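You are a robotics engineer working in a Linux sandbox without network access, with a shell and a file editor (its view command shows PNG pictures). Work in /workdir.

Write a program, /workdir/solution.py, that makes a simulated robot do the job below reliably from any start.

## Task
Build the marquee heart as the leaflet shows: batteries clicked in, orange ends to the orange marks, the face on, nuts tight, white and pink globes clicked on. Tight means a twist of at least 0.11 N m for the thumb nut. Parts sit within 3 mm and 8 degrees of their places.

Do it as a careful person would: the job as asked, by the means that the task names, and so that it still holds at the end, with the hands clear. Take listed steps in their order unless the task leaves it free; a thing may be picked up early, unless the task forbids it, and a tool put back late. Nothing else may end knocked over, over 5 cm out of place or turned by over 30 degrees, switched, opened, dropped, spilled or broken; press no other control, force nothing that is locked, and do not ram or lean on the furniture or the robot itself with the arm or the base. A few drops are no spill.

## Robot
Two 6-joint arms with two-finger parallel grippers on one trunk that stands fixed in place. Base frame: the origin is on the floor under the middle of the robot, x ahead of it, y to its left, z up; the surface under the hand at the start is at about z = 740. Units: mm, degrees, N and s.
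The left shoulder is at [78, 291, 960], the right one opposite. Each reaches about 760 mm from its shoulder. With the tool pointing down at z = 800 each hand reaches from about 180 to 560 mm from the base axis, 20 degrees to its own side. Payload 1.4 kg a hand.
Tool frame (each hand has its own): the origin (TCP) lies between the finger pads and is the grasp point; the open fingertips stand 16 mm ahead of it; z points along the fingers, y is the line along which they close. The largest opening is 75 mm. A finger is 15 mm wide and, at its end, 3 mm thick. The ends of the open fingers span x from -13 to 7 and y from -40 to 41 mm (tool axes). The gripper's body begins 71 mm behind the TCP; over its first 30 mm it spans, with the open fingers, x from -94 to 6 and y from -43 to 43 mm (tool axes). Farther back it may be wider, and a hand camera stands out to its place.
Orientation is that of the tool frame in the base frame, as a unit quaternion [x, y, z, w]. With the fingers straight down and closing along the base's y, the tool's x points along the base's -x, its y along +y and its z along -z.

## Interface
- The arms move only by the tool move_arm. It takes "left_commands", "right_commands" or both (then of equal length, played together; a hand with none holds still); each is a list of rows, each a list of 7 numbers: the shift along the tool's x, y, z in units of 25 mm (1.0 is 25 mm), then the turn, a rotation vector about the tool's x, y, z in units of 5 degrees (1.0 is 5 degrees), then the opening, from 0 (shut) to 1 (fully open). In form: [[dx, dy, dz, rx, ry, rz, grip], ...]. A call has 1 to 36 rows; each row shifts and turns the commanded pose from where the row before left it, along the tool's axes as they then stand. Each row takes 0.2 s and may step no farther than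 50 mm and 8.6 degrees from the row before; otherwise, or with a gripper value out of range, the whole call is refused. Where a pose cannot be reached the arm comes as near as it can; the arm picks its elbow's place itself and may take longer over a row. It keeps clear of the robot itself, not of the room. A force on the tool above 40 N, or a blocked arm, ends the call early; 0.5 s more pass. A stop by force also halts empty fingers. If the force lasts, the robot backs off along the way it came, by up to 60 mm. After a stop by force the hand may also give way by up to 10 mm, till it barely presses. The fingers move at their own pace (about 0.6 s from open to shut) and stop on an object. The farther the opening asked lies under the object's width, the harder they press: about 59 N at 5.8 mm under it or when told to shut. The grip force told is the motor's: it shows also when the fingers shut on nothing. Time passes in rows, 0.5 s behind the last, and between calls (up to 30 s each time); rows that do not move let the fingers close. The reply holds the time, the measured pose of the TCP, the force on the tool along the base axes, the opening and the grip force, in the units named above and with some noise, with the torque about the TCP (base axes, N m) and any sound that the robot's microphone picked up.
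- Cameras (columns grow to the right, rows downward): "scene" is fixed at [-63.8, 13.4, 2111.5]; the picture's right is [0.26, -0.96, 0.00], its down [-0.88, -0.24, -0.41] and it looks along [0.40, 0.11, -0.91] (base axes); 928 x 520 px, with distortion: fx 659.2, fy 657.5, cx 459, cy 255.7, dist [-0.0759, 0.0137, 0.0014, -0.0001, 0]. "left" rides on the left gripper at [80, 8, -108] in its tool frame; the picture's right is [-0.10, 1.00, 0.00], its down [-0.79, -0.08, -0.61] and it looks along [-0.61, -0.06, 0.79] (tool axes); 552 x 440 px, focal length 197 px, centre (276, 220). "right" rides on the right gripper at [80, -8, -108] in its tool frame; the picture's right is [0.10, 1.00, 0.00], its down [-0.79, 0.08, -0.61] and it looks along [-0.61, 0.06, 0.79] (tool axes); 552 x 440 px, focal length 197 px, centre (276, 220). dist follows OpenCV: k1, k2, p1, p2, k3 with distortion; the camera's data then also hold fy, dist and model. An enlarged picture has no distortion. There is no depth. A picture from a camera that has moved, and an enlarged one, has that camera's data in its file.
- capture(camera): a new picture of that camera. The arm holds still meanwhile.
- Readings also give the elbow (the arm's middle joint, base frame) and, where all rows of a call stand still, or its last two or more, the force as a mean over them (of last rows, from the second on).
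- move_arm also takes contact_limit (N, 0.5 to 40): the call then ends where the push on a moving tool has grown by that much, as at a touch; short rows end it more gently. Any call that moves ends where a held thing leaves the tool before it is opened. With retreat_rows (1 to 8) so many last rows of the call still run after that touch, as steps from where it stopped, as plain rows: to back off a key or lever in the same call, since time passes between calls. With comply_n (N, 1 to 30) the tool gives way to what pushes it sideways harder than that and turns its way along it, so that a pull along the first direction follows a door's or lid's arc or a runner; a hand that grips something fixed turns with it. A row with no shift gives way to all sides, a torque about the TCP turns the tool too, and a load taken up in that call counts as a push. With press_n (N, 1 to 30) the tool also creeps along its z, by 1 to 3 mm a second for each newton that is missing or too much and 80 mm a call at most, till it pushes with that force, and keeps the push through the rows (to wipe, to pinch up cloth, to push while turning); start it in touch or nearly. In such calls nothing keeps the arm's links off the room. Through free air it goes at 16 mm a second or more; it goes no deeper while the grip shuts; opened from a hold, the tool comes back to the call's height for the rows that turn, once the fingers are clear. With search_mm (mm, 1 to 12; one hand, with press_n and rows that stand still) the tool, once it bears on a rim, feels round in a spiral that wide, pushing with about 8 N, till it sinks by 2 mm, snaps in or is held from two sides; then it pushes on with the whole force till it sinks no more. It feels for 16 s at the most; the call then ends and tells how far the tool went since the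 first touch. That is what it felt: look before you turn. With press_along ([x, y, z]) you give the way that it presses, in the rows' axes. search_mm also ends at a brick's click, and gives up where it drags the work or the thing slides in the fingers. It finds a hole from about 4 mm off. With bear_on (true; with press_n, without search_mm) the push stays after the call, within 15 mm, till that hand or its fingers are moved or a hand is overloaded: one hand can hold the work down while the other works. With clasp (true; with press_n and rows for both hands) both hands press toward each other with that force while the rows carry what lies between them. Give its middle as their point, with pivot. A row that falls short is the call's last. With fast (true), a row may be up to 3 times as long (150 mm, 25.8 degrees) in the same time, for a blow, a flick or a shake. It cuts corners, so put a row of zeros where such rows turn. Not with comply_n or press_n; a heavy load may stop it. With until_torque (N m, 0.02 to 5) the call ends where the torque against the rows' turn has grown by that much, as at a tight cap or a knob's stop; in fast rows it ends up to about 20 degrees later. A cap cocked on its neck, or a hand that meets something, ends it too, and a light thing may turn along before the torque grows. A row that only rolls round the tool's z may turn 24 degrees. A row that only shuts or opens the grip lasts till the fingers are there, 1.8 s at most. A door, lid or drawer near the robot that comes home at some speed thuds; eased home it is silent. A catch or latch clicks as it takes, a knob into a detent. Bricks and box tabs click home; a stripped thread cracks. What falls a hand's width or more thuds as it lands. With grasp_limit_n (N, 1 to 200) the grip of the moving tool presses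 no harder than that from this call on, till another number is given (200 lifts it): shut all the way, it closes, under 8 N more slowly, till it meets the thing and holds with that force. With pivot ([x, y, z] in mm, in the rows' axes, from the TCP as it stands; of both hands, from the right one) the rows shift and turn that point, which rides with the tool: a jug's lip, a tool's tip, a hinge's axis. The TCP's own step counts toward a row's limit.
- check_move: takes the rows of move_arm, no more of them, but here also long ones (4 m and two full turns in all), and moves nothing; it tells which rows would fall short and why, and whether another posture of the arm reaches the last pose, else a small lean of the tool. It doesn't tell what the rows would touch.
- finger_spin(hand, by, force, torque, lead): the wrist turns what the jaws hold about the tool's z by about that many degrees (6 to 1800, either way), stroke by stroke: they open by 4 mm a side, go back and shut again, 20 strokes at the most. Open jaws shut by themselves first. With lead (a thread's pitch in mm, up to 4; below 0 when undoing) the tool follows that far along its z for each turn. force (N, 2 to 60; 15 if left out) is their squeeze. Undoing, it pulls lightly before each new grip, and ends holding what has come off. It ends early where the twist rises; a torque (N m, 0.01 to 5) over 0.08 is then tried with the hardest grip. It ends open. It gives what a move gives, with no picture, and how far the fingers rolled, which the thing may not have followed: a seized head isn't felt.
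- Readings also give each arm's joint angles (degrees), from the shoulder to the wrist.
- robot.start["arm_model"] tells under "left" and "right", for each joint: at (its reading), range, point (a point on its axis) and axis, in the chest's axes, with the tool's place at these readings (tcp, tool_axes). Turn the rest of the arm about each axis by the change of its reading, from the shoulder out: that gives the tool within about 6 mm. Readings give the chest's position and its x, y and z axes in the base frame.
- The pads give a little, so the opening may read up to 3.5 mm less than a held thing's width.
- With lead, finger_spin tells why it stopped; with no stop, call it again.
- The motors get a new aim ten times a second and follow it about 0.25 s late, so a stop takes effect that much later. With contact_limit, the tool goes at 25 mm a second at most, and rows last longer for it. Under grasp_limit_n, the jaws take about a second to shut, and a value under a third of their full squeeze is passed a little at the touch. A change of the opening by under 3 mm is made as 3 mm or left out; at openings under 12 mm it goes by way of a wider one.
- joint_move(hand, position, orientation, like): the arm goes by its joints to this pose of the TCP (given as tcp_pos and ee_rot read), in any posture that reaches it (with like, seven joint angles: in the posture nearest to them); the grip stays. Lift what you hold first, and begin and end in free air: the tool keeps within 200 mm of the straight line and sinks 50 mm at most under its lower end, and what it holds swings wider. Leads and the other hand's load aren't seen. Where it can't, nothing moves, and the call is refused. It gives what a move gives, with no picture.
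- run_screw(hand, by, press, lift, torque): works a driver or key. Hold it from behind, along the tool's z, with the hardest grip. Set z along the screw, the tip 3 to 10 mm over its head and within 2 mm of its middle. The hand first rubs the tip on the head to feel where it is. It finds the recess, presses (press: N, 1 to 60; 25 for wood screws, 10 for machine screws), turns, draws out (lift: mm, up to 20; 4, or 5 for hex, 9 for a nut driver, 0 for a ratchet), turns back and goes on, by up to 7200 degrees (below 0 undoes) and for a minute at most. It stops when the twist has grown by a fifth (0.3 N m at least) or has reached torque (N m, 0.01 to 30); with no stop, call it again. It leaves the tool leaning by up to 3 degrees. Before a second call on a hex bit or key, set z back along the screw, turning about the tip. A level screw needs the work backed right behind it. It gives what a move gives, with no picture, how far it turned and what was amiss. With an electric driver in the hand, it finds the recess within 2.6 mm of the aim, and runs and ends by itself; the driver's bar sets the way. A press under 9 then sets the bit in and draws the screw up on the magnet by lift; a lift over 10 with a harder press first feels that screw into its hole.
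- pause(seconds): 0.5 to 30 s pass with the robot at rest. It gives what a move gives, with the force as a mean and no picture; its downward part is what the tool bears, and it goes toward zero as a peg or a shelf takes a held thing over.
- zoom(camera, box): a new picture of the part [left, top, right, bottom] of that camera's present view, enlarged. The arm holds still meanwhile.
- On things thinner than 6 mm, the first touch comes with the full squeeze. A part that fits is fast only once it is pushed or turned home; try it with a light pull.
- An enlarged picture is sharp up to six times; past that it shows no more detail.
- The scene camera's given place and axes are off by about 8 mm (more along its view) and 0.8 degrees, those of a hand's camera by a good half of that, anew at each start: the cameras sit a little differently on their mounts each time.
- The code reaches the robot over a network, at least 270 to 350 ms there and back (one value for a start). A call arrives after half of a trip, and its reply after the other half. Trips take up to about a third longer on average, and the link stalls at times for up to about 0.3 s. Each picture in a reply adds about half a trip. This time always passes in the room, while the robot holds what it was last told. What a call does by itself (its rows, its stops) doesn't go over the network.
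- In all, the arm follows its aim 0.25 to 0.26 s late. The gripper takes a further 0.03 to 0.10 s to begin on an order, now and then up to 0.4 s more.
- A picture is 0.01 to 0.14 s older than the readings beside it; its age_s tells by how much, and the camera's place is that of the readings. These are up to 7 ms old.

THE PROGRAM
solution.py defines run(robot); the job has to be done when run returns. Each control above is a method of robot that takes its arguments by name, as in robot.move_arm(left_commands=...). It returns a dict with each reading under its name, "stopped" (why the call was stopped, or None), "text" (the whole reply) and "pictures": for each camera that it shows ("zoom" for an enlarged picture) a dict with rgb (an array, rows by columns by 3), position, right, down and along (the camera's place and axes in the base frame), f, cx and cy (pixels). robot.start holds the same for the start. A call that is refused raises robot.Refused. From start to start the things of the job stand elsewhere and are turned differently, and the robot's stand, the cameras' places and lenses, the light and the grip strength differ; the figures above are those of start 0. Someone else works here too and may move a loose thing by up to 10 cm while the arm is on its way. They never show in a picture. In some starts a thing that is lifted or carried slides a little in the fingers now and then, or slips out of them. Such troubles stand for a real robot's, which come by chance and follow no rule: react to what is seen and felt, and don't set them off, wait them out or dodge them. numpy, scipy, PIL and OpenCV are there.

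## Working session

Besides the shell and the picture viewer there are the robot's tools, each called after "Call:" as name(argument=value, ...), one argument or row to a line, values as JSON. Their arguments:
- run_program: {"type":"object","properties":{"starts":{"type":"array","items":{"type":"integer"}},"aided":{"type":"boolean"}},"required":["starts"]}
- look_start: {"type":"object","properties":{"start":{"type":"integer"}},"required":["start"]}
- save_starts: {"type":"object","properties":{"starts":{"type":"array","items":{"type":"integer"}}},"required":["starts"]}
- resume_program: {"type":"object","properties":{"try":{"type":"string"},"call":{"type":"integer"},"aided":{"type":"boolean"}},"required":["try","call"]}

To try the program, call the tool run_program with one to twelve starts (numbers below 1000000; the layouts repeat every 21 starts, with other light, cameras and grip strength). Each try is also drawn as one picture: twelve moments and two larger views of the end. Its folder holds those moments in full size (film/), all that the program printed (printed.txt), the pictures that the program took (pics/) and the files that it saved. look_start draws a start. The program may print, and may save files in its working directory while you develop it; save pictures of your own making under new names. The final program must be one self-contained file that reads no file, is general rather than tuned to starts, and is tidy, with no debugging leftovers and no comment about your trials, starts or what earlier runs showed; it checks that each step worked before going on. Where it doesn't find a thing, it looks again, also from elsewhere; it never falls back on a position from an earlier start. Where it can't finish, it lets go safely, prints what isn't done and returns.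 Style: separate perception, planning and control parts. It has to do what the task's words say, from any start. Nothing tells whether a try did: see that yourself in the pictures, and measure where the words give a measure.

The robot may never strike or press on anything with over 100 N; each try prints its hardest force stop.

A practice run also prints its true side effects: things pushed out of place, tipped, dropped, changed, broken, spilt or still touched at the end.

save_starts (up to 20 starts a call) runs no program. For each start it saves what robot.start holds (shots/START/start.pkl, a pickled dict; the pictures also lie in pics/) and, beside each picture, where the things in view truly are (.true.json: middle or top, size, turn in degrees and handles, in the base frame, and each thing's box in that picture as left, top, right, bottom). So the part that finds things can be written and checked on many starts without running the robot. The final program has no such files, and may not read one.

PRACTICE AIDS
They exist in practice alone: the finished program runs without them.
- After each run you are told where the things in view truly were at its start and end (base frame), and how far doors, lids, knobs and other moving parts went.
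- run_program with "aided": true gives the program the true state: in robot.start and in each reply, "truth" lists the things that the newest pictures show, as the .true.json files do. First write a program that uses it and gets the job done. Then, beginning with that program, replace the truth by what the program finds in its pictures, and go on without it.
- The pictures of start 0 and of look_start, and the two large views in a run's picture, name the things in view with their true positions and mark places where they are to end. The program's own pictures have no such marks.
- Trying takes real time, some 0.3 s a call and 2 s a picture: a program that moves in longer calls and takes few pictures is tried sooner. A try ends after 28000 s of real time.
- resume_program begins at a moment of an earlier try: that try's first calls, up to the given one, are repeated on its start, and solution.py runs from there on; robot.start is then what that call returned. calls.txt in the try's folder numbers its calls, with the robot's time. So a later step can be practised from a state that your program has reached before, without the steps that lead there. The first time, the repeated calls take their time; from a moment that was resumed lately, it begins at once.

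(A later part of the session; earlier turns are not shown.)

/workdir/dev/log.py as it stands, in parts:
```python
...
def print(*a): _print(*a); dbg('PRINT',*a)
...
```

```bash
cd /workdir; cat src/50_job*
```

```text
# ======================================================================================
# The job
# ======================================================================================

SNUG = 0.09  # N m: a nut begins to bear
TIGHT = 0.15  # the twist that the task asks for, with a margin
FIRM = 0.24  # more than the friction of the wrist and of the thread can add up to


class Workbench:
    """Both arms at the table: getting about, looking, taking things up and putting them down."""

    def __init__(self, robot):
        self.arms = [Arm(robot, "left"), Arm(robot, "right")]
        self.models = [arm.model for arm in self.arms]
        self.arm = self.arms[1]  # the one at work; the other is kept out of its way
        self.scene = Scene()
        self.held = self.hold = None  # the thing in the hand and its pose in the tool frame
        self.taken_from = None  # how to put it back
        self.box_lost = False

    def relief(self, without=None):
        things = [thing for thing in self.scene.things if thing not in (without, self.held)]
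        return Relief(self.scene.ground, [solid for thing in things for solid in thing.bulk])

    def has_room(self, tool, gap):
        cost = strain(self.arm.model, tool[None]) + crowding(self.relief(), tool[None], np.array([round(gap)]))
        return np.isfinite(cost[0])

    def go(self, pose, gap=None):
        points = hand_points(round(max(self.arm.opening, gap or 0)))
        if self.held:
            points = np.concatenate([points, *(solid[::3] for solid in Thing(self.held.kind, self.hold).bulk)])
        if gap:
            self.arm.grip = gap / FULL_OPENING
        self.arm.follow(route(self.arm.model, self.relief(), points, self.arm.pose, pose, 28 if self.held else 40))

    def slide(self, pose, step=10, touching=False):
        self.arm.follow(line(self.arm.pose, pose, step), touching)

    def park(self):
        self.go(self.arm.model.forward(self.arm.model.home))

    def use(self, arm):
        if arm is not self.arm:
            self.park()
            self.arm = arm

    def survey(self):
        """Pictures of the whole table."""
        views = []
        for arm, rows in zip(self.arms, ((420, 190), (-60, -320))):
            self.use(arm)
            for y, xs in zip(rows, ((290, 460, 650), (650, 460, 290))):
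                for x in xs:
                    target = np.array([x, y, TABLE])
                    self.go(survey_pose(arm.model, self.relief(), target), FULL_OPENING)
                    views += [arm.look(target[None], 276), arm.look()]
        return views[::2] + views[1::2]

    def calibrate(self):
        """Calibrates both arms on the box and the face. Returns the pictures of the box."""
        scene = self.scene
        sightings = {scene.box: [], scene.face: []}
        for arm, thing, count in ((1, scene.box, 8), (0, scene.box, 8), (0, scene.face, 3)):
            self.use(self.arms[arm])
            for pose in calibration_poses(self.arm.model, self.relief(), thing.centre, count):
                self.go(pose)
                view = self.arm.look(thing.centre + at_height(135 * circle(12), 20))
                sighting = find_heart(view, thing.kind, thing.centre, 120)
                if sighting.share > 0.55:
                    sightings[thing].append(sighting)
        for least in (0, 0.5, 0.55):
            if any(sum(s.view.model is model for s in sightings.get(scene.box, [])) < 5 for model in self.models):
                raise Failed("the box doesn't show well enough")
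            for thing, pose in zip(list(sightings), calibrate(self.models, list(sightings.values()))):
                thing.pose, views = pose, [sighting.view for sighting in sightings.pop(thing)]
                for view in views:
                    view.place()
                    sighting = fit([view], SHAPES[thing.kind], pose, spread_of(3, 3, 1, 1))
                    if sighting.share > least:
                        sightings.setdefault(thing, []).append(sighting)
        return [sighting.view for sighting in sightings[scene.box]]

    def get_ready(self):
        """Takes stock of the table. Returns the way in which each battery is to point."""
        self.scene = scene = Scene()
        for model in self.models:
            model.errors = np.zeros(len(model.SPREAD))
        views = self.survey()
        box, face = (locate_heart(views, kind) for kind in ("box", "face"))
        if box is None or face is None:
            raise Failed("the box and the face aren't both to be found")
        scene.box, scene.face = Thing("box", flat_on_table(box)), Thing("face", flat_on_table(face))
        scene.map_table(views)
        close_views = self.calibrate()
        for view in views:
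            view.place()
        scene.map_table(views)
        for kind in PARTS:
            scene.take_stock(views, kind)
        return [marked_end(close_views, scene.box.pose, holder) for holder in HOLDERS]

    def look_from(self, point, distance, away_from=(), part=None):
        """Brings the camera to view a point, though not along any of the given directions.

        It looks from above, or, for a part that lies there, from a side on which nothing hides it.
        """
        model = self.arm.model
        poses, sights = viewpoints(model, self.relief(), point, 150, (distance, 1.3 * distance, 1.7 * distance), 12)
        if not len(poses):
            raise Failed("the place can't be looked at")
        eyes, slant = pos(poses @ model.mount), 38 * DEG if part else 0
        costs = (2 * (angle_between(sights, -Z) - slant) ** 2 + length(eyes - point) / distance
                 + 0.2 * length(model.solve(poses) - self.arm.q))
        if part:
            costs += 3 * self.relief(part).hides(point, eyes)
        for direction in away_from:
            costs += 4 * np.maximum(30 * DEG - angle_between(sights, direction), 0)
        self.go(poses[np.argmin(costs)], None if self.held else FULL_OPENING)

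    def search(self, kind, near=None, tries=0):
        """Looks for the parts of a kind that are missing: round a point from three sides, then everywhere."""
        scene, views = self.scene, []
        for centre in (None,) if near is None else (near, near, near, None):
            if centre is None:
                views = self.survey()
            else:
                self.look_from(near, 260, [near - view.eye for view in views])
                views += [self.arm.look(near + at_height(130 * circle(8), 0))]
            if scene.take_stock(views, kind, centre, tries):
                break

    def lose(self, thing, near):
        self.scene.parts.remove(thing)
        self.search(thing.kind, near, thing.tries)

    def refresh(self, thing):
        """Looks at a part from where the hand is. Returns whether it is still about there."""
        return self.scene.recheck(self.arm.look(thing.centre + at_height(45 * circle(4), 0), 120), thing)

    def peek(self, thing, gap):
        """If a part is hidden from here, looks from elsewhere and comes back. Returns whether it showed."""
        here = self.arm.pose
        if not self.relief(thing).hides(thing.centre, pos(here @ self.arm.model.mount)):
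            return False
        self.look_from(thing.centre, 190, [thing.centre - view.eye for view in thing.views], thing)
        showed = self.refresh(thing)
        self.go(here, gap)
        return showed

    def measure(self, kind, pose, tilt=0.3):
        """The box, the face or the two together, as seen from where the hand is."""
        view = self.arm.look(carry(pose, at_height(OUTLINE, 30)))
        if self.held:
            view.hide(Thing(self.held.kind, view.tool @ self.hold).bulk)
        return self.scene.fit_heart(view, kind, pose, tilt, self.held)

    def find_again(self, kind, near):
        """The pose of the box, the face or the two together: seen from above a point, or found anywhere."""
        self.look_from(near, 300)
        pose = locate_heart([self.arm.look()], kind)
        if pose is None or pose[2, 3] < TABLE - 8:
            arm, pose = self.arm, locate_heart(self.survey(), kind)
            self.use(arm)
        if pose is None:
            raise Failed(f"the {kind} isn't to be found")
        return flat_on_table(pose) if pose[2, 3] < TABLE + 5 and pose[2, 2] > np.cos(2.5 * DEG) else pose

    def measure_box(self):
        """The pose of the box as this hand sees it."""
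        seen = self.measure(self.scene.box_looks, self.scene.box.pose)
        self.box_lost = seen.share < 0.45
        if self.box_lost:
            raise Failed("the box isn't where it was")
        self.scene.move_box(seen.pose)
        return seen.pose

    def measure_hold(self, slack=0.7):
        """Looks how the held thing sits in the fingers."""
        view = self.arm.look(np.concatenate(Thing(self.held.kind, self.arm.pose @ self.hold).solids), 130)
        seen = fit_held(view, self.held.kind, self.hold, slack)
        self.hold = inverse(view.tool) @ seen.pose
        return seen

    def plan(self, thing, goal):
        """The next transfer on a thing's way to its goal (with none: into the open), if a hand can get at it."""
        grip, relief = GRIPS[thing.kind], self.relief(thing)
        spots = free_spots(self.scene, relief)
        if goal is None:
            return plan_rescue(self.models, relief, thing, [spot for spot in spots if spot[0][2] == TABLE] or spots)
        sources = [Station(self.models, grip, pose, misses=thing.misses) for pose in starting_poses(thing)]
        rests = [Station(self.models, grip, pose, cost) for pose, cost in resting_poses(thing.kind, spots)
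                 if not any(alike(pose, used, 30, 20) for used in thing.rests)]
        goal = Station(self.models, grip, goal, grip.last_costs, max(round(grip.width + 6), 14), 2)
        goal.check(relief)
        if np.isinf(goal.costs).all():
            raise Failed("no hand can get at its seat")
        any_way_up = thing.kind in ("battery", "face")
        transfer = plan_transfer(relief, sources, rests, goal, lambda pose: any_way_up or pose[2, 2] > 0.95)
        return transfer if transfer or thing.kind == "face" else plan_rescue(self.models, relief, thing, spots)

    def hover(self, thing, goal):
        """Brings a hand over a thing. Returns the transfer and the tool pose for taking it, if it is there."""
        transfer = self.plan(thing, goal)
        self.use(self.arms[transfer.arm if transfer else int(thing.centre[1] < 0)])
        if thing.kind == "face":
            thing.pose = self.find_again("face", thing.centre)
        elif not thing.views:
            sights = [thing.axis - Z, -thing.axis - Z]
            if transfer:
                sights.append(thing.centre - pos(shifted(transfer.pick, 45 * Z) @ self.arm.model.mount))
            self.look_from(thing.centre, 190, sights, thing)
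            if not self.refresh(thing):
                return None
        for _ in range(4):
            transfer, expected = self.plan(thing, goal), thing.pose
            if not transfer:
                thing.views = {}
                raise Failed("no hand can get at it")
            self.use(self.arms[transfer.arm])
            self.go(shifted(transfer.pick, 45 * way_out(transfer.pick)), transfer.gap)
            if thing.kind == "face":
                seen = self.measure("face", thing.pose, 5)
                thing.pose = seen.pose if seen.share > 0.6 else self.find_again("face", thing.centre)
            elif not (self.refresh(thing) or self.peek(thing, transfer.gap)):
                return None
            if alike(thing.pose, expected, 6, 9):
                if thing.kind == "face":
                    return transfer, thing.pose @ inverse(expected) @ transfer.pick
                return transfer, shifted(transfer.pick, thing.centre - pos(expected))
        raise Failed("it isn't clear how it lies")

    def take(self, thing, transfer, tool):
        """From above the thing: down to this tool pose, grip, and up again."""
        self.slide(shifted(tool, 25 * way_out(tool)))
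        self.slide(tool, 7)
        if self.arm.settle(tool, 10 * Z) > 6.5:
            thing.views, thing.misses = {}, (*thing.misses, tool)
            self.slide(shifted(tool, 45 * way_out(tool)), 8)
            raise Failed("the fingers don't get round it")
        self.hold = inverse(self.arm.pose) @ thing.pose
        self.held, thing.views, self.taken_from = thing, {}, (tool, thing.pose, transfer.gap)
        for force in GRIPS[thing.kind].forces:
            self.arm.set_fingers(0, grasp_limit_n=force)
        if self.holding():
            self.slide(shifted(tool, 40 * Z), 8)
        if not self.holding():
            raise Failed("it isn't in the fingers")
        self.measure_hold(1.7)

    def holding(self):
        span = np.ptp(np.concatenate(Thing(self.held.kind, self.hold).solids)[:, 1])
        width = min(GRIPS[self.held.kind].width, span)
        return max(width - 3.5, width / 2) < self.arm.opening < span + 2

    def let_go(self, gap):
        """Opens the fingers and draws the hand back."""
        self.arm.set_fingers(gap)
        self.held = None
        self.slide(shifted(self.arm.pose, 45 * way_out(self.arm.pose)), 8)

    def put_down(self, planned, pose, gap):
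        """Sets the held thing down, turned as nearly to this pose as the room for the hand allows."""
        thing = self.held
        self.go(shifted(planned, 25 * Z))
        self.measure_hold()
        floor = TABLE + on_map(self.relief().heights, pos(pose))
        for share in (1, 0.7, 0.4, 0):
            tool = aligned(planned, self.hold, pose, ORIGIN, share)
            corners = np.concatenate(Thing(thing.kind, tool @ self.hold).solids)
            tool = shifted(tool, (floor - corners[:, 2].min()) * Z)
            if self.has_room(tool, gap):
                break
        self.slide(shifted(tool, 5 * Z), 7)
        self.slide(shifted(tool, -3 * Z), 2.5, touching=True)
        thing.pose, thing.rests = tool @ self.hold, (*thing.rests[-2:], pose)
        self.let_go(gap)
        if thing.kind != "face":
            self.refresh(thing)

    def fetch(self, kind, seat):
        """Takes up a part in a hold that suits its seat. Returns the tool pose that puts it there."""
        thing = self.choose(kind, pos(self.scene.box.pose @ seat))
        for _ in range(8):
            found = self.hover(thing, self.scene.box.pose @ seat)
            if not found:
                self.lose(thing, thing.centre)
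                raise Failed("it isn't where it was")
            transfer, tool = found
            self.take(thing, transfer, tool)
            if transfer.last:
                return transfer.place
            self.put_down(transfer.place, transfer.target, transfer.gap)
        raise Failed("it can't be brought into a hold that suits its seat")

    def lay_out(self):
        """Brings into the open the parts that lie at the very end of the arms' reach or might roll off the table."""
        for thing in sorted(self.scene.parts, key=lambda part: part.centre[0]):
            far = min(length((thing.centre - pos(model.base))[:2]) for model in self.models) > 675
            if thing.tries < 2 and (far or self.scene.may_roll_off(thing)):
                thing.tries += 1
                found = self.hover(thing, None)
                if found:
                    transfer, tool = found
                    self.take(thing, transfer, tool)
                    self.put_down(transfer.place, transfer.target, transfer.gap)

    def choose(self, kind, seat):
        """A loose part of a kind: one that blocks the seat, else one little tried, on the heart, well seen, near."""
        scene = self.scene
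        if kind in PARTS and all(part.tries > 1 for part in scene.loose(kind)):
            self.search(kind)
        if not scene.loose(kind):
            raise Failed("there is none to be found")
        thing = min(scene.loose(kind), key=lambda part: (
            length(part.centre - seat) > 25,
            part.tries - 2.5 * (part.centre[2] > TABLE + DECK) + (part.quality < 0.65),
            length(part.centre - scene.box.centre)))
        thing.tries += 1
        return thing

    def recover(self):
        """After a failure: frees the hand, and finds again what has fallen or moved."""
        thing = self.held
        if thing:
            self.arm.set_fingers(0)
            if self.holding():
                self.slide(shifted(self.arm.pose, 25 * Z), 7)
                self.put_down(*self.taken_from)
            else:
                thing.pose = flat_on_table(self.arm.pose @ self.hold)
                self.let_go(max(self.arm.opening + 8, GRIPS[thing.kind].gaps.min()))
                if thing.kind != "face":
                    self.lose(thing, thing.centre + 14 * Z)
        if self.box_lost:
            self.scene.move_box(self.find_again(self.scene.box_looks, self.scene.box.centre))
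            self.box_lost = False


@dataclass
class Step:
    name: str
    kind: str
    seat: np.ndarray  # the part's pose in the frame of the box
    part: Thing = None  # once it is on that seat
    presses: int = 0
    done: bool = False


def leaflet_steps():
    steps = [Step(f"battery {i + 1}", "battery", frame(position=at_height(holder, HOLDER_FLOOR + CELL_RADIUS)))
             for i, holder in enumerate(HOLDERS)]
    steps.append(Step("the face", "face", frame(position=BOX_HEIGHT * Z)))
    for kind, places, foot in (("nut", STUDS, HUB_END), ("white globe", POSTS[::2], NECK_END),
                               ("pink globe", POSTS[1::2], NECK_END)):
        steps += [Step(f"{kind} {i + 1}", kind, frame(position=at_height(place, DECK + foot)))
                  for i, place in enumerate(places)]
    return steps


class Job(Workbench):
    """The steps of the leaflet, each checked before the next."""

    ATTEMPTS = 8

    def __init__(self, robot):
        super().__init__(robot)
        self.steps = leaflet_steps()

    def persist(self, name, action, *arguments):
        """Tries an action till it works, and returns what it gives."""
        for _ in range(self.ATTEMPTS):
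            try:
                self.recover()
                return action(*arguments)
            except Failed as failure:
                print(f"{name}: {failure}")
        raise Failed(f"{name} didn't work in {self.ATTEMPTS} attempts")

    def prepare(self):
        for arm in self.arms:
            self.persist("tucking the arms in", arm.tuck_in)
        for step, direction in zip(self.steps, self.persist("taking stock", self.get_ready)):
            step.seat = frame_along(direction, pos(step.seat))
        with suppress(Failed):
            self.persist("laying the parts out", self.lay_out)

    def do(self, step):
        action = {"face": self.put_face_on, "nut": self.screw_nut_on}.get(step.kind, self.click_in)
        self.persist(step.name, action, step)
        step.done = True

    def take_aim(self, planned, seat, point):
        """Looks at the held part and at the box. Returns the tool pose that puts the part on its seat."""
        self.measure_hold()
        tool = aligned(planned, self.hold, self.measure_box() @ seat, point)
        correction = angle_between(axis_of(tool), axis_of(planned))
        if correction > 10 * DEG and not self.has_room(tool, self.arm.opening + 7):
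            raise Failed("it has slid too far in the fingers")
        return tool

    def offer(self, planned, seat, point, above, entered, aside):
        """Lowers the held part from a height above its seat till it is less than entered over it and aside from it.

        point is the point of the part that has to meet the seat. Returns the tool pose for the seated part.
        """
        self.go(shifted(planned, (above + 12) * Z))
        allowance = np.zeros(3)  # for the way in which the arm keeps missing
        for attempt in range(8):
            tool = self.take_aim(planned, seat, point)
            for _ in range(5):
                self.arm.follow([shifted(tool, allowance + (above + height) * Z) for height in (9, 9, 6, 3, 1, 0)])
                miss = at_height(self.offset_from(tool, point), 0)
                if length(miss) < 1.3:
                    break
                allowance -= 0.5 * miss
            self.slide(shifted(tool, allowance - 2 * Z), 2, touching=True)
            self.arm.push(shifted(tool, self.offset_from(tool, point)[2] * Z), pos(self.hold), downward(1.5, 3))
            if aside < 3:  # finer than the readings can tell
                tool = self.take_aim(planned, seat, point)
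            offset = self.offset_from(tool, point)
            if offset[2] < entered and length(offset[:2]) < aside * (1 + attempt / 8):
                return tool
            allowance -= 0.4 * at_height(offset, 0).clip(-3, 3)
            self.slide(shifted(tool, (above + 12) * Z), 7)
        raise Failed("it doesn't find its seat")

    def offset_from(self, tool, point):
        return carry(self.arm.pose @ self.hold, point) - carry(tool @ self.hold, point)

    def leave(self, step):
        """Lets go of the held part on its seat."""
        step.part, self.held.seat = self.held, step.seat
        self.scene.move_box(self.scene.box.pose)
        self.let_go(max(GRIPS[step.kind].width + 7, 15))

    def take_back(self, step, why):
        """Counts a part that isn't on its seat as a loose one again."""
        step.part.seat, step.part.quality, step.part = None, 0.0, None
        raise Failed(why)

    def inspect(self, step):
        """How far a part is from its seat, as a twist in the axes of the box."""
        box = self.measure_box()
        expected = box @ step.seat
        view = self.arm.look(np.concatenate(Thing(step.kind, expected).solids), 130)
        others = self.scene.solids_near(pos(expected), 70, but=[step.part])
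        shape, spread = SHAPES[step.kind], spread_of(1.5, 2, 4, 4)
        seen = max((fit([view], shape, shifted(expected, height * Z), spread, others, reaches)
                    for height, reaches in ((0, (5, 3, 2, 1)), (0, (2, 1)), (2.5, (2, 1)), (5, (2, 1)))),
                   key=lambda sighting: sighting.merit)
        if seen.share < 0.4 and not has_colour(view, step.part):
            self.take_back(step, "it isn't on its seat")
        return (twist_between(expected, seen.pose).reshape(2, 3) @ rot(box)).ravel()

    def press(self, step, tool):
        """Presses the held part down, harder and harder, till it clicks. Returns whether it did."""
        arm, point = self.arm, pos(self.hold)
        step.presses += 1
        for force in (10, 17, 23, 28, 32, 36)[:(5 + step.presses) // 2]:
            arm.push(tool, point, downward(force - 3, force), 2)
            if "snap" in arm.heard or length(arm.force) > 31:
                break
        arm.push(tool, point, downward(8, 3, 0), 2)
        return "snap" in arm.heard

    def click_in(self, step):
        if not step.part:
            planned = self.fetch(step.kind, step.seat)
            approach = (ORIGIN, 14, 9, 4) if step.kind == "battery" else (-NECK_END * Z, 13, 5, 6)
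            self.arm.heard = ""
            if not any(self.press(step, self.offer(planned, step.seat, *approach)) for _ in range(2)):
                raise Failed("it doesn't click in")
            self.leave(step)
        self.inspect(step)

    def lay_face_on(self, step):
        planned = self.fetch("face", step.seat)
        aside = 60 * unit(at_height(self.scene.box.centre - pos(planned), 0)) + 45 * Z
        for _ in range(5):
            self.go(shifted(self.scene.box.pose @ step.seat @ inverse(self.hold), aside))
            self.measure_hold()
            goal = self.measure_box() @ step.seat
            self.slide(shifted(goal @ inverse(self.hold), 22 * Z))
            self.measure_hold()
            tool = goal @ inverse(self.hold)
            self.slide(shifted(tool, -2 * Z), 2, touching=True)
            self.measure_hold()
            if carry(inverse(goal) @ self.arm.pose @ self.hold, at_height(POSTS, 0))[:, 2].max() < 4:
                break
            self.slide(shifted(tool, 30 * Z), 7)
        else:
            raise Failed("it doesn't go over the posts")
        self.leave(step)

    def put_face_on(self, step):
        if not step.part:
            self.lay_face_on(step)
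        self.look_from(step.part.centre, 230)
        miss = self.inspect(step)
        if length(miss[:3]) > 3 or length(miss[3:]) > 2 * DEG:
            self.take_back(step, "it doesn't lie flat on the box")

    def screw_nut_on(self, step):
        if not step.part:
            self.offer(self.fetch("nut", step.seat), step.seat, -HUB_END * Z, 12, 9, 1.2)
            self.leave(step)
        miss = self.inspect(step)
        if length(miss[:2]) > 3.5 or miss[2] < -2.5 or length(miss[3:5]) > 12 * DEG:
            self.take_back(step, "it isn't on its stud, hub down")
        self.tighten(step, np.clip(miss[2], 0, THREAD_LENGTH))
        if self.inspect(step)[2] > 1.5:
            raise Failed("it is tight before it is down")

    def tighten(self, step, height):
        """Turns a nut down from a height over its seat till it has felt firm in two strokes, or tight in more."""
        number, planned = plan_stroke(self.models, self.relief(step.part), step.part.pose)
        self.use(self.arms[number])
        arm, centre = self.arm, step.part.centre
        point = carry(inverse(planned[0]), centre)
        self.go(shifted(planned[0], 22 * Z), STROKE_GAP)
        friction = self.twist(shifted(planned[:5], 22 * Z), point, 0)
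        arm.follow(shifted(planned[4::-1], 22 * Z))
        arm.settle(shifted(planned[0], 18 * Z), point)
        box, twist, evidence = self.measure_box(), 0, 0
        try:
            while evidence < 2:
                if height < -6:
                    raise Failed("it doesn't get tight")
                stroke = shifted(planned, pos(box @ step.seat) + max(height, 0) * Z - centre)
                if twist > SNUG or height < -3:
                    turns, torque = self.turn_nut(stroke[:6], point, 45, 12, 1, friction + FIRM)
                elif height < 1:
                    turns, torque = self.turn_nut(stroke, point, 28, 8, 7, friction + SNUG)
                else:
                    turns, torque = self.turn_nut(stroke, point, 14, 5, len(stroke), friction + SNUG)
                before, box = box, self.measure_box()
                height, twist = height - THREAD_PITCH * turns, torque - friction
                must_be_down = height < -3 or twist_between(before, box)[5] < -3 * DEG
                evidence += twist > TIGHT if must_be_down else np.interp(twist, (TIGHT, FIRM), (0, 1)) ** 2
        finally:
            self.let_go(STROKE_GAP)

    def turn_nut(self, stroke, point, squeeze, press, rows, enough):
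        """One stroke there and back. The torque is felt every so many rows, and the stroke ends when it is enough.

        Returns the turns made and the highest torque.
        """
        arm, torque = self.arm, -np.inf
        self.slide(stroke[0], 4, touching=True)
        arm.set_fingers(0, grasp_limit_n=squeeze)
        if abs(arm.opening - 2 * NUT_RADIUS) > 3.5:
            raise Failed("it isn't between the fingers")
        for piece in np.split(np.arange(len(stroke)), range(max(rows, 3), len(stroke), rows)):
            torque, last = max(torque, self.twist(stroke[piece], point, press)), piece[-1]
            if torque > enough:
                break
        arm.push(stroke[last], point, downward(2, 0))
        arm.set_fingers(STROKE_GAP)
        arm.follow(stroke[last::-1])
        return (last - 1.5) * STROKE_STEP / 360, torque

    def twist(self, poses, point, press):
        """Turns the hand while it presses down. Returns the torque against a clockwise turn."""
        self.arm.push(poses, point, downward(*[press] * len(poses)))
        return self.arm.torque[2]

    def look_over(self):
        """A last look at the heart: a globe that is gone from its seat is to be done again."""
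        self.look_from(self.scene.box.centre + DECK * Z, 260)
        self.measure_box()
        view = self.arm.look(carry(self.scene.box.pose, at_height(OUTLINE, DECK + NECK_END)))
        for step in self.steps:
            if "globe" in step.kind and view.shows(step.part.centre) and not has_colour(view, step.part):
                step.part.seat, step.part, step.done = None, None, False

    def build(self):
        self.prepare()
        for _ in range(3):
            undone = [step for step in self.steps if not step.done]
            for step in undone:
                self.do(step)
            if undone:
                self.persist("the last look", self.look_over)

    def finish(self):
        """Puts back what is in the hand and takes the hand away."""
        self.persist("clearing the hands", self.park)


def run(robot):
    job = Job(robot)
    for stage in (job.build, job.finish):
        try:
            stage()
        except Exception as failure:  # whatever it is, the hands still have to be cleared
            print(f"Giving up: {failure}")
    undone = [step.name for step in job.steps if not step.done]
    print("Not done: " + ", ".join(undone) if undone else "The heart is built.")
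```

```bash
cd /workdir; cat > /tmp/aim.py <<'E'
import json,glob,sys,numpy as np,os,re
run=sys.argv[1]; P=np.array([float(a) for a in sys.argv[2].split(',')]); R=float(sys.argv[3])
fs=sorted(glob.glob(f'runs/{run}/pics/*.json'),key=lambda f:int(os.path.basename(f).split('_')[0]))
d=json.load(open(fs[5])); print(d)
calls={int(l.split()[0]):l.split()[1] for l in open(f'runs/{run}/calls.txt') if l.split()[0].isdigit()}
for f in fs:
    d=json.load(open(f))
    if 'position' not in d: continue
    p,r,dn,a=(np.array(d[k]) for k in('position','right','down','along'))
    v=P-p; z=v@a
    if z<=0: continue
    u=d['f']*(v@r)/z+d['cx']; w=d['f']*(v@dn)/z+d['cy']
    from PIL import Image
    W,H=Image.open(f[:-5]+'.png').size
    if 0<u<W and 0<w<H and np.linalg.norm(v)<R:
        n=int(os.path.basename(f).split('_')[0])
        print(os.path.basename(f),calls.get(n),round(np.linalg.norm(v)),round(u),round(w),W,H,round(d['f']))
E
python3 /tmp/aim.py 035_start1060 324,-132,745 400; ls runs/035_start1060/film
```

```text
{'position': [370.0, 375.6, 1056.5], 'right': [0.0951, 0.9828, 0.1579], 'down': [0.7281, -0.1769, 0.6623], 'along': [0.6789, 0.0519, -0.7325], 'f': 394.0, 'cx': 272.0, 'cy': 416.0, 'age_s': 0.047}
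029_zoom.json 41.1 332 174 259 552 440 394
030_right.json 41.4 332 223 137 552 440 197
046_zoom.json 74.7 383 504 289 552 440 394
047_right.json 83.3 383 389 155 552 440 197
063_zoom.json 124.2 337 63 389 552 440 344
068_zoom.json 139.6 372 486 437 552 440 456
084_zoom.json 203.9 351 473 28 552 440 347
113_zoom.json 263.7 306 58 369 552 440 303
124_zoom.json 284.3 311 65 379 552 440 328
142_zoom.json 318.4 325 101 388 552 440 333
151_zoom.json 334.3 329 109 387 552 440 352
167_zoom.json 366.3 331 169 413 552 440 300
170_zoom.json 370.8 331 230 440 552 440 300
175_zoom.json 378.1 329 168 413 552 440 299
179_zoom.json 382.8 333 231 439 552 440 299
919_zoom.json 1953.8 190 288 241 552 440 891
921_zoom.json 1958.8 184 206 243 552 440 899
927_zoom.json 1974.2 179 216 69 552 440 836
1218_zoom.json 2526.3 321 158 224 552 440 394
1219_right.json 2528.6 321 216 122 552 440 197
1233_zoom.json 2554.8 380 522 292 552 440 394
1234_right.json 2555.1 380 398 154 552 440 197
1279_zoom.json 2612.9 379 28 299 552 440 504
1287_zoom.json 2626.4 383 21 303 552 440 522
1296_zoom.json 2637.3 347 496 380 552 440 415
1317_zoom.json 2674.4 322 159 224 552 440 394
1318_right.json 2674.8 322 217 122 552 440 197
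1332_zoom.json 2692.4 378 523 293 552 440 394
1333_right.json 2696.0 378 399 154 552 440 197
1355_zoom.json 2724.5 320 158 225 552 440 394
1356_right.json 2724.9 320 218 122 552 440 197
1371_zoom.json 2746.0 379 522 291 552 440 394
1372_right.json 2746.3 379 399 155 552 440 197
1377_zoom.json 2752.8 301 124 150 552 440 380
1379_zoom.json 2753.7 250 132 127 552 440 382
1381_zoom.json 2757.1 281 246 55 552 440 378
1402_zoom.json 2790.8 321 159 223 552 440 394
1403_right.json 2791.4 321 216 122 552 440 197
1417_zoom.json 2812.1 380 523 291 552 440 394
1418_right.json 2812.5 380 400 155 552 440 197
1440_zoom.json 2840.5 322 159 223 552 440 394
1441_right.json 2841.0 322 218 121 552 440 197
1455_zoom.json 2861.6 379 522 293 552 440 394
1456_right.json 2862.0 379 399 156 552 440 197
1460_zoom.json 2865.9 271 203 326 552 440 380
1462_zoom.json 2868.7 312 196 368 552 440 384
1464_zoom.json 2872.4 281 225 373 552 440 378
1487_zoom.json 2901.3 322 159 224 552 440 394
1488_right.json 2901.8 322 218 121 552 440 197
1502_zoom.json 2922.6 379 523 294 552 440 394
1503_right.json 2922.9 379 398 156 552 440 197
1525_zoom.json 2951.2 321 157 225 552 440 394
1526_right.json 2951.7 321 218 120 552 440 197
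1540_zoom.json 2972.3 379 524 294 552 440 394
1541_right.json 2972.6 379 400 155 552 440 197
1563_zoom.json 3000.8 320 159 224 552 440 394
1564_right.json 3001.3 320 216 120 552 440 197
1579_zoom.json 3022.4 380 523 292 552 440 394
1580_right.json 3022.9 380 399 155 552 440 197
1602_zoom.json 3051.2 320 159 223 552 440 394
1603_right.json 3053.7 320 216 120 552 440 197
1617_zoom.json 3072.1 379 523 293 552 440 394
1618_right.json 3072.6 379 400 156 552 440 197
1640_zoom.json 3113.2 321 159 225 552 440 394
1641_right.json 3113.5 321 218 120 552 440 197
1655_zoom.json 3132.1 379 523 293 552 440 394
1656_right.json 3134.6 379 400 156 552 440 197
1678_zoom.json None 320 158 224 552 440 394
1679_right.json None 320 218 122 552 440 197
1693_zoom.json None 379 521 292 552 440 394
1694_right.json None 379 398 156 552 440 197
1698_zoom.json None 206 226 262 552 440 906
1700_zoom.json None 272 237 247 552 440 378
1702_zoom.json None 266 238 281 552 440 396
1704_zoom.json None 280 223 266 552 440 378
1725_zoom.json None 322 160 225 552 440 394
1726_right.json None 322 219 122 552 440 197
1740_zoom.json None 380 521 293 552 440 394
1741_right.json None 380 400 156 552 440 197
00_0s.png
01_66s.png
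02_140s.png
03_313s.png
04_489s.png
05_748s.png
06_1025s.png
07_1273s.png
08_1574s.png
09_2146s.png
10_2641s.png
11_3154s.png
```

```bash
cd /workdir; cat tools/mont.py; P=runs/035_start1060/pics; python3 tools/mont.py /tmp/m.png 3 0.8 $P/029_zoom.png $P/919_zoom.png $P/921_zoom.png $P/927_zoom.png $P/1218_zoom.png $P/1377_zoom.png $P/1460_zoom.png $P/1698_zoom.png $P/1702_zoom.png
```

```text
import sys
from PIL import Image
# usage: mont.py out cols scale files...
out,cols,scale=sys.argv[1],int(sys.argv[2]),float(sys.argv[3])
ims=[Image.open(f).convert('RGB') for f in sys.argv[4:]]
ims=[i.resize((int(i.width*scale),int(i.height*scale)),Image.LANCZOS) for i in ims]
w=max(i.width for i in ims);h=max(i.height for i in ims)
rows=(len(ims)+cols-1)//cols
W=Image.new('RGB',(w*cols,h*rows))
for k,i in enumerate(ims): W.paste(i,((k%cols)*w,(k//cols)*h))
W.save(out)
```

View /tmp/m.png

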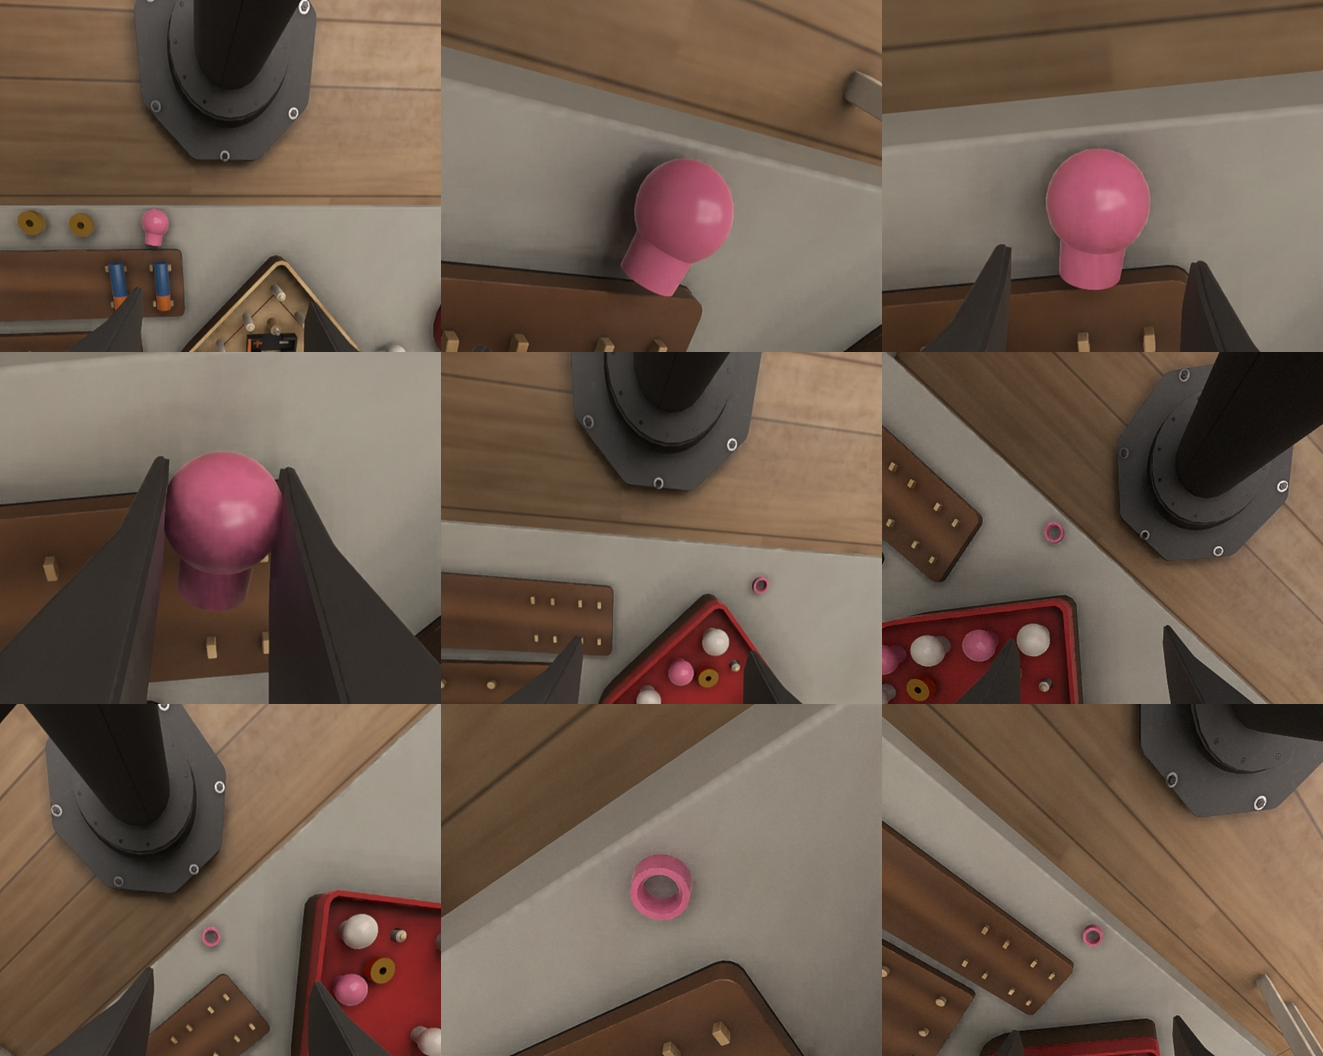

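```bash
cd /workdir; python3 - <<'E'
import json,glob,os,numpy as np
run='035_start1060'
fs=sorted(glob.glob(f'runs/{run}/pics/*.json'),key=lambda f:int(os.path.basename(f).split('_')[0]))
for f in fs:
    n=int(os.path.basename(f).split('_')[0])
    if 1120<=n<=1222:
        d=json.load(open(f)); p,r,dn,a=(np.array(d[k]) for k in('position','right','down','along'))
        v=a+r*(276-d['cx'])/d['f']+dn*(220-d['cy'])/d['f']
        t=p+v*(755-p[2])/v[2]
        print(os.path.basename(f),p.round(),t.round(),round(d['f']))
E
sed -n 1090,1200p runs/035_start1060/calls.txt | tr '\n' ';'
```

```text
1123_zoom.json [ 422. -368.  925.] [ 425. -421.  755.] 836
1125_zoom.json [ 338. -304.  807.] [ 512. -547.  755.] 834
1130_zoom.json [ 341. -304.  811.] [ 419. -436.  755.] 894
1132_zoom.json [ 307. -356.  848.] [ 432. -426.  755.] 903
1139_zoom.json [ 305. -353.  843.] [ 556. -497.  755.] 834
1141_zoom.json [467. -68. 863.] [688. 247. 755.] 834
1142_zoom.json [467. -68. 863.] [797. 411. 755.] 197
1150_zoom.json [465. -72. 880.] [781. 385. 755.] 197
1151_zoom.json [465. -72. 880.] [585.  96. 755.] 836
1153_zoom.json [ 603. -342.  907.] [ 722. -290.  755.] 903
1155_zoom.json [ 578. -251.  831.] [ 708. -279.  755.] 903
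1165_zoom.json [ 579. -251.  831.] [ 917. -322.  755.] 834
1168_zoom.json [456.   5. 861.] [344.  99. 755.] 834
1173_zoom.json [466.   1. 868.] [377.  75. 755.] 903
1175_zoom.json [462.  23. 885.] [373.  75. 755.] 903
1180_zoom.json [466.  22. 879.] [317. 107. 755.] 834
1182_zoom.json [355.  89. 932.] [359.  82. 755.] 836
1187_zoom.json [357.  90. 948.] [362.  83. 755.] 903
1190_zoom.json [387. 161. 905.] [360.  56. 755.] 903
1192_zoom.json [ 372.   91. 1004.] [365.  79. 755.] 394
1194_zoom.json [376. -39. 987.] [379.  45. 755.] 385
1196_zoom.json [250.  74. 981.] [328.  78. 755.] 378
1199_zoom.json [ 300.  426. 1060.] [302. 411. 755.] 394
1200_left.json [ 300.  426. 1060.] [460. 391. 755.] 197
1202_zoom.json [ 386.  376. 1048.] [467. 408. 755.] 394
1203_left.json [ 386.  376. 1048.] [650. 381. 755.] 197
1205_zoom.json [475. 362. 997.] [652. 405. 755.] 394
1206_left.json [475. 362. 997.] [894. 320. 755.] 197
1208_zoom.json [471. 270. 989.] [653. 182. 755.] 394
1209_left.json [471. 270. 989.] [991. 110. 755.] 197
1211_zoom.json [ 386.  241. 1044.] [467. 182. 755.] 394
1212_left.json [ 386.  241. 1044.] [657. 150. 755.] 197
1214_zoom.json [ 299.  194. 1062.] [298. 179. 755.] 394
1215_left.json [ 299.  194. 1062.] [456. 158. 755.] 197
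1218_zoom.json [ 278.  -97. 1060.] [308. -51. 755.] 394
1219_right.json [ 278.  -97. 1060.] [474. -21. 755.] 197
1221_zoom.json [ 372. -120. 1045.] [479. -58. 755.] 394
1222_right.json [ 372. -120. 1045.] [684. -23. 755.] 197
1090 2295.3 s zoom;1091 2297.4 s move_arm;1092 2298.8 s move_arm;1093 2300.1 s move_arm;1094 2301.4 s move_arm;1095 2302.6 s move_arm;1096 2303.9 s move_arm;1097 2305.1 s move_arm;1098 2307.0 s move_arm;1099 2309.1 s move_arm;1100 2309.4 s zoom;1101 2317.8 s move_arm;1102 2319.7 s move_arm;1103 2320.0 s zoom;1104 2322.3 s move_arm;1105 2324.7 s move_arm;1106 2326.2 s move_arm;1107 2328.4 s move_arm;1108 2328.8 s zoom;1109 2332.2 s move_arm;1110 2332.6 s zoom;1111 2334.6 s move_arm;1112 2336.4 s move_arm;1113 2338.5 s move_arm;1114 2340.8 s move_arm;1115 2341.1 s zoom;1116 2345.4 s move_arm;1117 2345.8 s zoom;1118 2347.8 s move_arm;1119 2349.5 s move_arm;1120 2351.0 s move_arm;1121 2353.2 s move_arm;1122 2353.6 s zoom;1123 2360.3 s move_arm;1124 2365.2 s move_arm;1125 2365.5 s zoom;1126 2368.7 s move_arm;1127 2369.0 s zoom;1128 2372.6 s move_arm;1129 2372.9 s zoom;1130 2377.3 s move_arm;1131 2377.7 s zoom;1132 2381.9 s move_arm;1133 2382.2 s zoom;1134 2382.7 s capture;1135 2385.2 s move_arm;1136 2385.6 s zoom;1137 2386.1 s capture;1138 2388.8 s move_arm;1139 2389.1 s zoom;1140 2389.6 s capture;1141 2392.5 s move_arm;1142 2392.9 s zoom;1143 2393.4 s capture;1144 2395.9 s move_arm;1145 2396.3 s zoom;1146 2396.8 s capture;1147 2399.3 s move_arm;1148 2399.7 s zoom;1149 2400.2 s capture;1150 2403.2 s move_arm;1151 2406.8 s move_arm;1152 2407.1 s zoom;1153 2407.7 s capture;1154 2410.2 s move_arm;1155 2410.5 s zoom;1156 2411.1 s capture;1157 2413.5 s move_arm;1158 2413.9 s zoom;1159 2414.4 s capture;1160 2417.5 s move_arm;1161 2417.8 s zoom;1162 2418.3 s capture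;1163 2421.4 s move_arm;1164 2421.8 s zoom;1165 2422.3 s capture;1166 2424.8 s move_arm;1167 2425.2 s zoom;1168 2425.7 s capture;1169 2430.4 s move_arm;1170 2430.8 s zoom;1171 2435.8 s move_arm;1172 2436.1 s zoom;1173 2437.9 s move_arm;1174 2439.8 s move_arm;1175 2441.0 s move_arm;1176 2442.3 s move_arm;1177 2444.2 s move_arm;1178 2446.2 s move_arm;1179 2446.5 s zoom;1180 2453.3 s move_arm;1181 2453.6 s zoom;1182 2455.9 s move_arm;1183 2457.6 s move_arm;1184 2459.0 s move_arm;1185 2461.3 s move_arm;1186 2461.6 s zoom;1187 2467.3 s move_arm;1188 2471.3 s move_arm;1189 2471.7 s zoom;1190 2473.7 s move_arm;1191 2475.6 s move_arm;1192 2476.8 s move_arm;1193 2478.9 s move_arm;1194 2481.1 s move_arm;1195 2481.5 s zoom;1196 2488.2 s move_arm;1197 2488.5 s zoom;1198 2490.4 s move_arm;1199 2492.1 s move_arm;1200 2493.5 s move_arm;
```

```bash
cd /workdir; P=runs/035_start1060/pics; python3 tools/mont.py /tmp/m.png 4 0.65 $P/1168_zoom.png $P/1173_zoom.png $P/1175_zoom.png $P/1180_zoom.png $P/1182_zoom.png $P/1187_zoom.png $P/1190_zoom.png $P/1192_zoom.png $P/1194_zoom.png $P/1196_zoom.png $P/1214_zoom.png $P/1218_zoom.png; grep -n "def free_spots" -A45 src/30_planning*; grep -n "def resting_poses" -A25 src/30_planning*
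```

```text
337:def free_spots(scene, relief, count=7):
338-    """Points on the table and the boards with room round them, each with the radius of that room."""
339-    uneven = (relief.heights != scene.level) | (cv2.morphologyEx(scene.level, cv2.MORPH_GRADIENT, np.ones((3, 3))) > 0)
340-    room = distance_from(uneven)[::4, ::4]
341-    x, y = np.moveaxis(GRID[::4, ::4], -1, 0)
342-    usable = (room > 17) & (x > scene.front + 55) & (x < 600) & (np.abs(y) < 480)
343-    merit = np.minimum(room, 60) + 0.3 * np.minimum(x - scene.front, 120) - 0.15 * np.abs(x - 400) - 0.1 * np.abs(y)
344-    found = []
345-    for lane in np.linspace(-390, 390, count):
346-        here = usable & (np.abs(y - lane) < 65)
347-        for _ in range(2 if abs(lane) < 150 else 1):
348-            if here.any():
349-                best = np.unravel_index(np.argmax(np.where(here, merit, -np.inf)), here.shape)
350-                found.append((np.array([x[best], y[best], TABLE + scene.level[::4, ::4][best]]), room[best]))
351-                here &= np.hypot(x - x[best], y - y[best]) > 70
352-    return found
353-
354-
355-def resting_poses(kind, spots):
356-    """The poses in which a thing can be put down on its way, each with a cost."""
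357-    poses = []
358-    for spot, room in spots:
359-        cost = 4 / room
360-        if kind == "nut":
361-            poses.append((frame(position=spot + HUB_END * Z), cost))
362-        if "globe" in kind:
363-            poses.append((frame(position=spot + NECK_END * Z), cost))
364-        if kind != "face" and room > 38:
365-            height = GRIPS[kind].width / 2
366-            poses += [(frame_along(axis, spot + height * Z), cost + 0.3) for axis in at_height(circle(12), 0)]
367-    return poses
368-
369-
370-def starting_poses(thing):
371-    """The poses by which a thing may be taken. A nut or a globe that is stood up may fall the last of the way."""
372-    if thing.kind in ("battery", "face") or thing.axis[2] > 0.7:
373-        return [thing.pose]
374-    ways = circle(8) if thing.axis[2] < -0.9 else [unit(thing.axis[:2])]
375-    tilt = angle_between(thing.axis, Z) - (20 if thing.kind == "nut" else 8) * DEG
376-    return [thing.pose] + [frame_along(at_height(way * np.sin(tilt), np.cos(tilt)), thing.centre) for way in ways]
377-
378-
379-def aligned(tool, hold, goal, point, share=1.0):
380-    """The tool pose nearest to this one that gives a held thing the goal's axis (or a share of the turn
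381-    to it) and brings a point of the thing to where the goal has it."""
382-    correction = turn(share * turn_vector(swing(rot(tool) @ axis_of(hold), axis_of(goal))))
355:def resting_poses(kind, spots):
356-    """The poses in which a thing can be put down on its way, each with a cost."""
357-    poses = []
358-    for spot, room in spots:
359-        cost = 4 / room
360-        if kind == "nut":
361-            poses.append((frame(position=spot + HUB_END * Z), cost))
362-        if "globe" in kind:
363-            poses.append((frame(position=spot + NECK_END * Z), cost))
364-        if kind != "face" and room > 38:
365-            height = GRIPS[kind].width / 2
366-            poses += [(frame_along(axis, spot + height * Z), cost + 0.3) for axis in at_height(circle(12), 0)]
367-    return poses
368-
369-
370-def starting_poses(thing):
371-    """The poses by which a thing may be taken. A nut or a globe that is stood up may fall the last of the way."""
372-    if thing.kind in ("battery", "face") or thing.axis[2] > 0.7:
373-        return [thing.pose]
374-    ways = circle(8) if thing.axis[2] < -0.9 else [unit(thing.axis[:2])]
375-    tilt = angle_between(thing.axis, Z) - (20 if thing.kind == "nut" else 8) * DEG
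376-    return [thing.pose] + [frame_along(at_height(way * np.sin(tilt), np.cos(tilt)), thing.centre) for way in ways]
377-
378-
379-def aligned(tool, hold, goal, point, share=1.0):
380-    """The tool pose nearest to this one that gives a held thing the goal's axis (or a share of the turn
```

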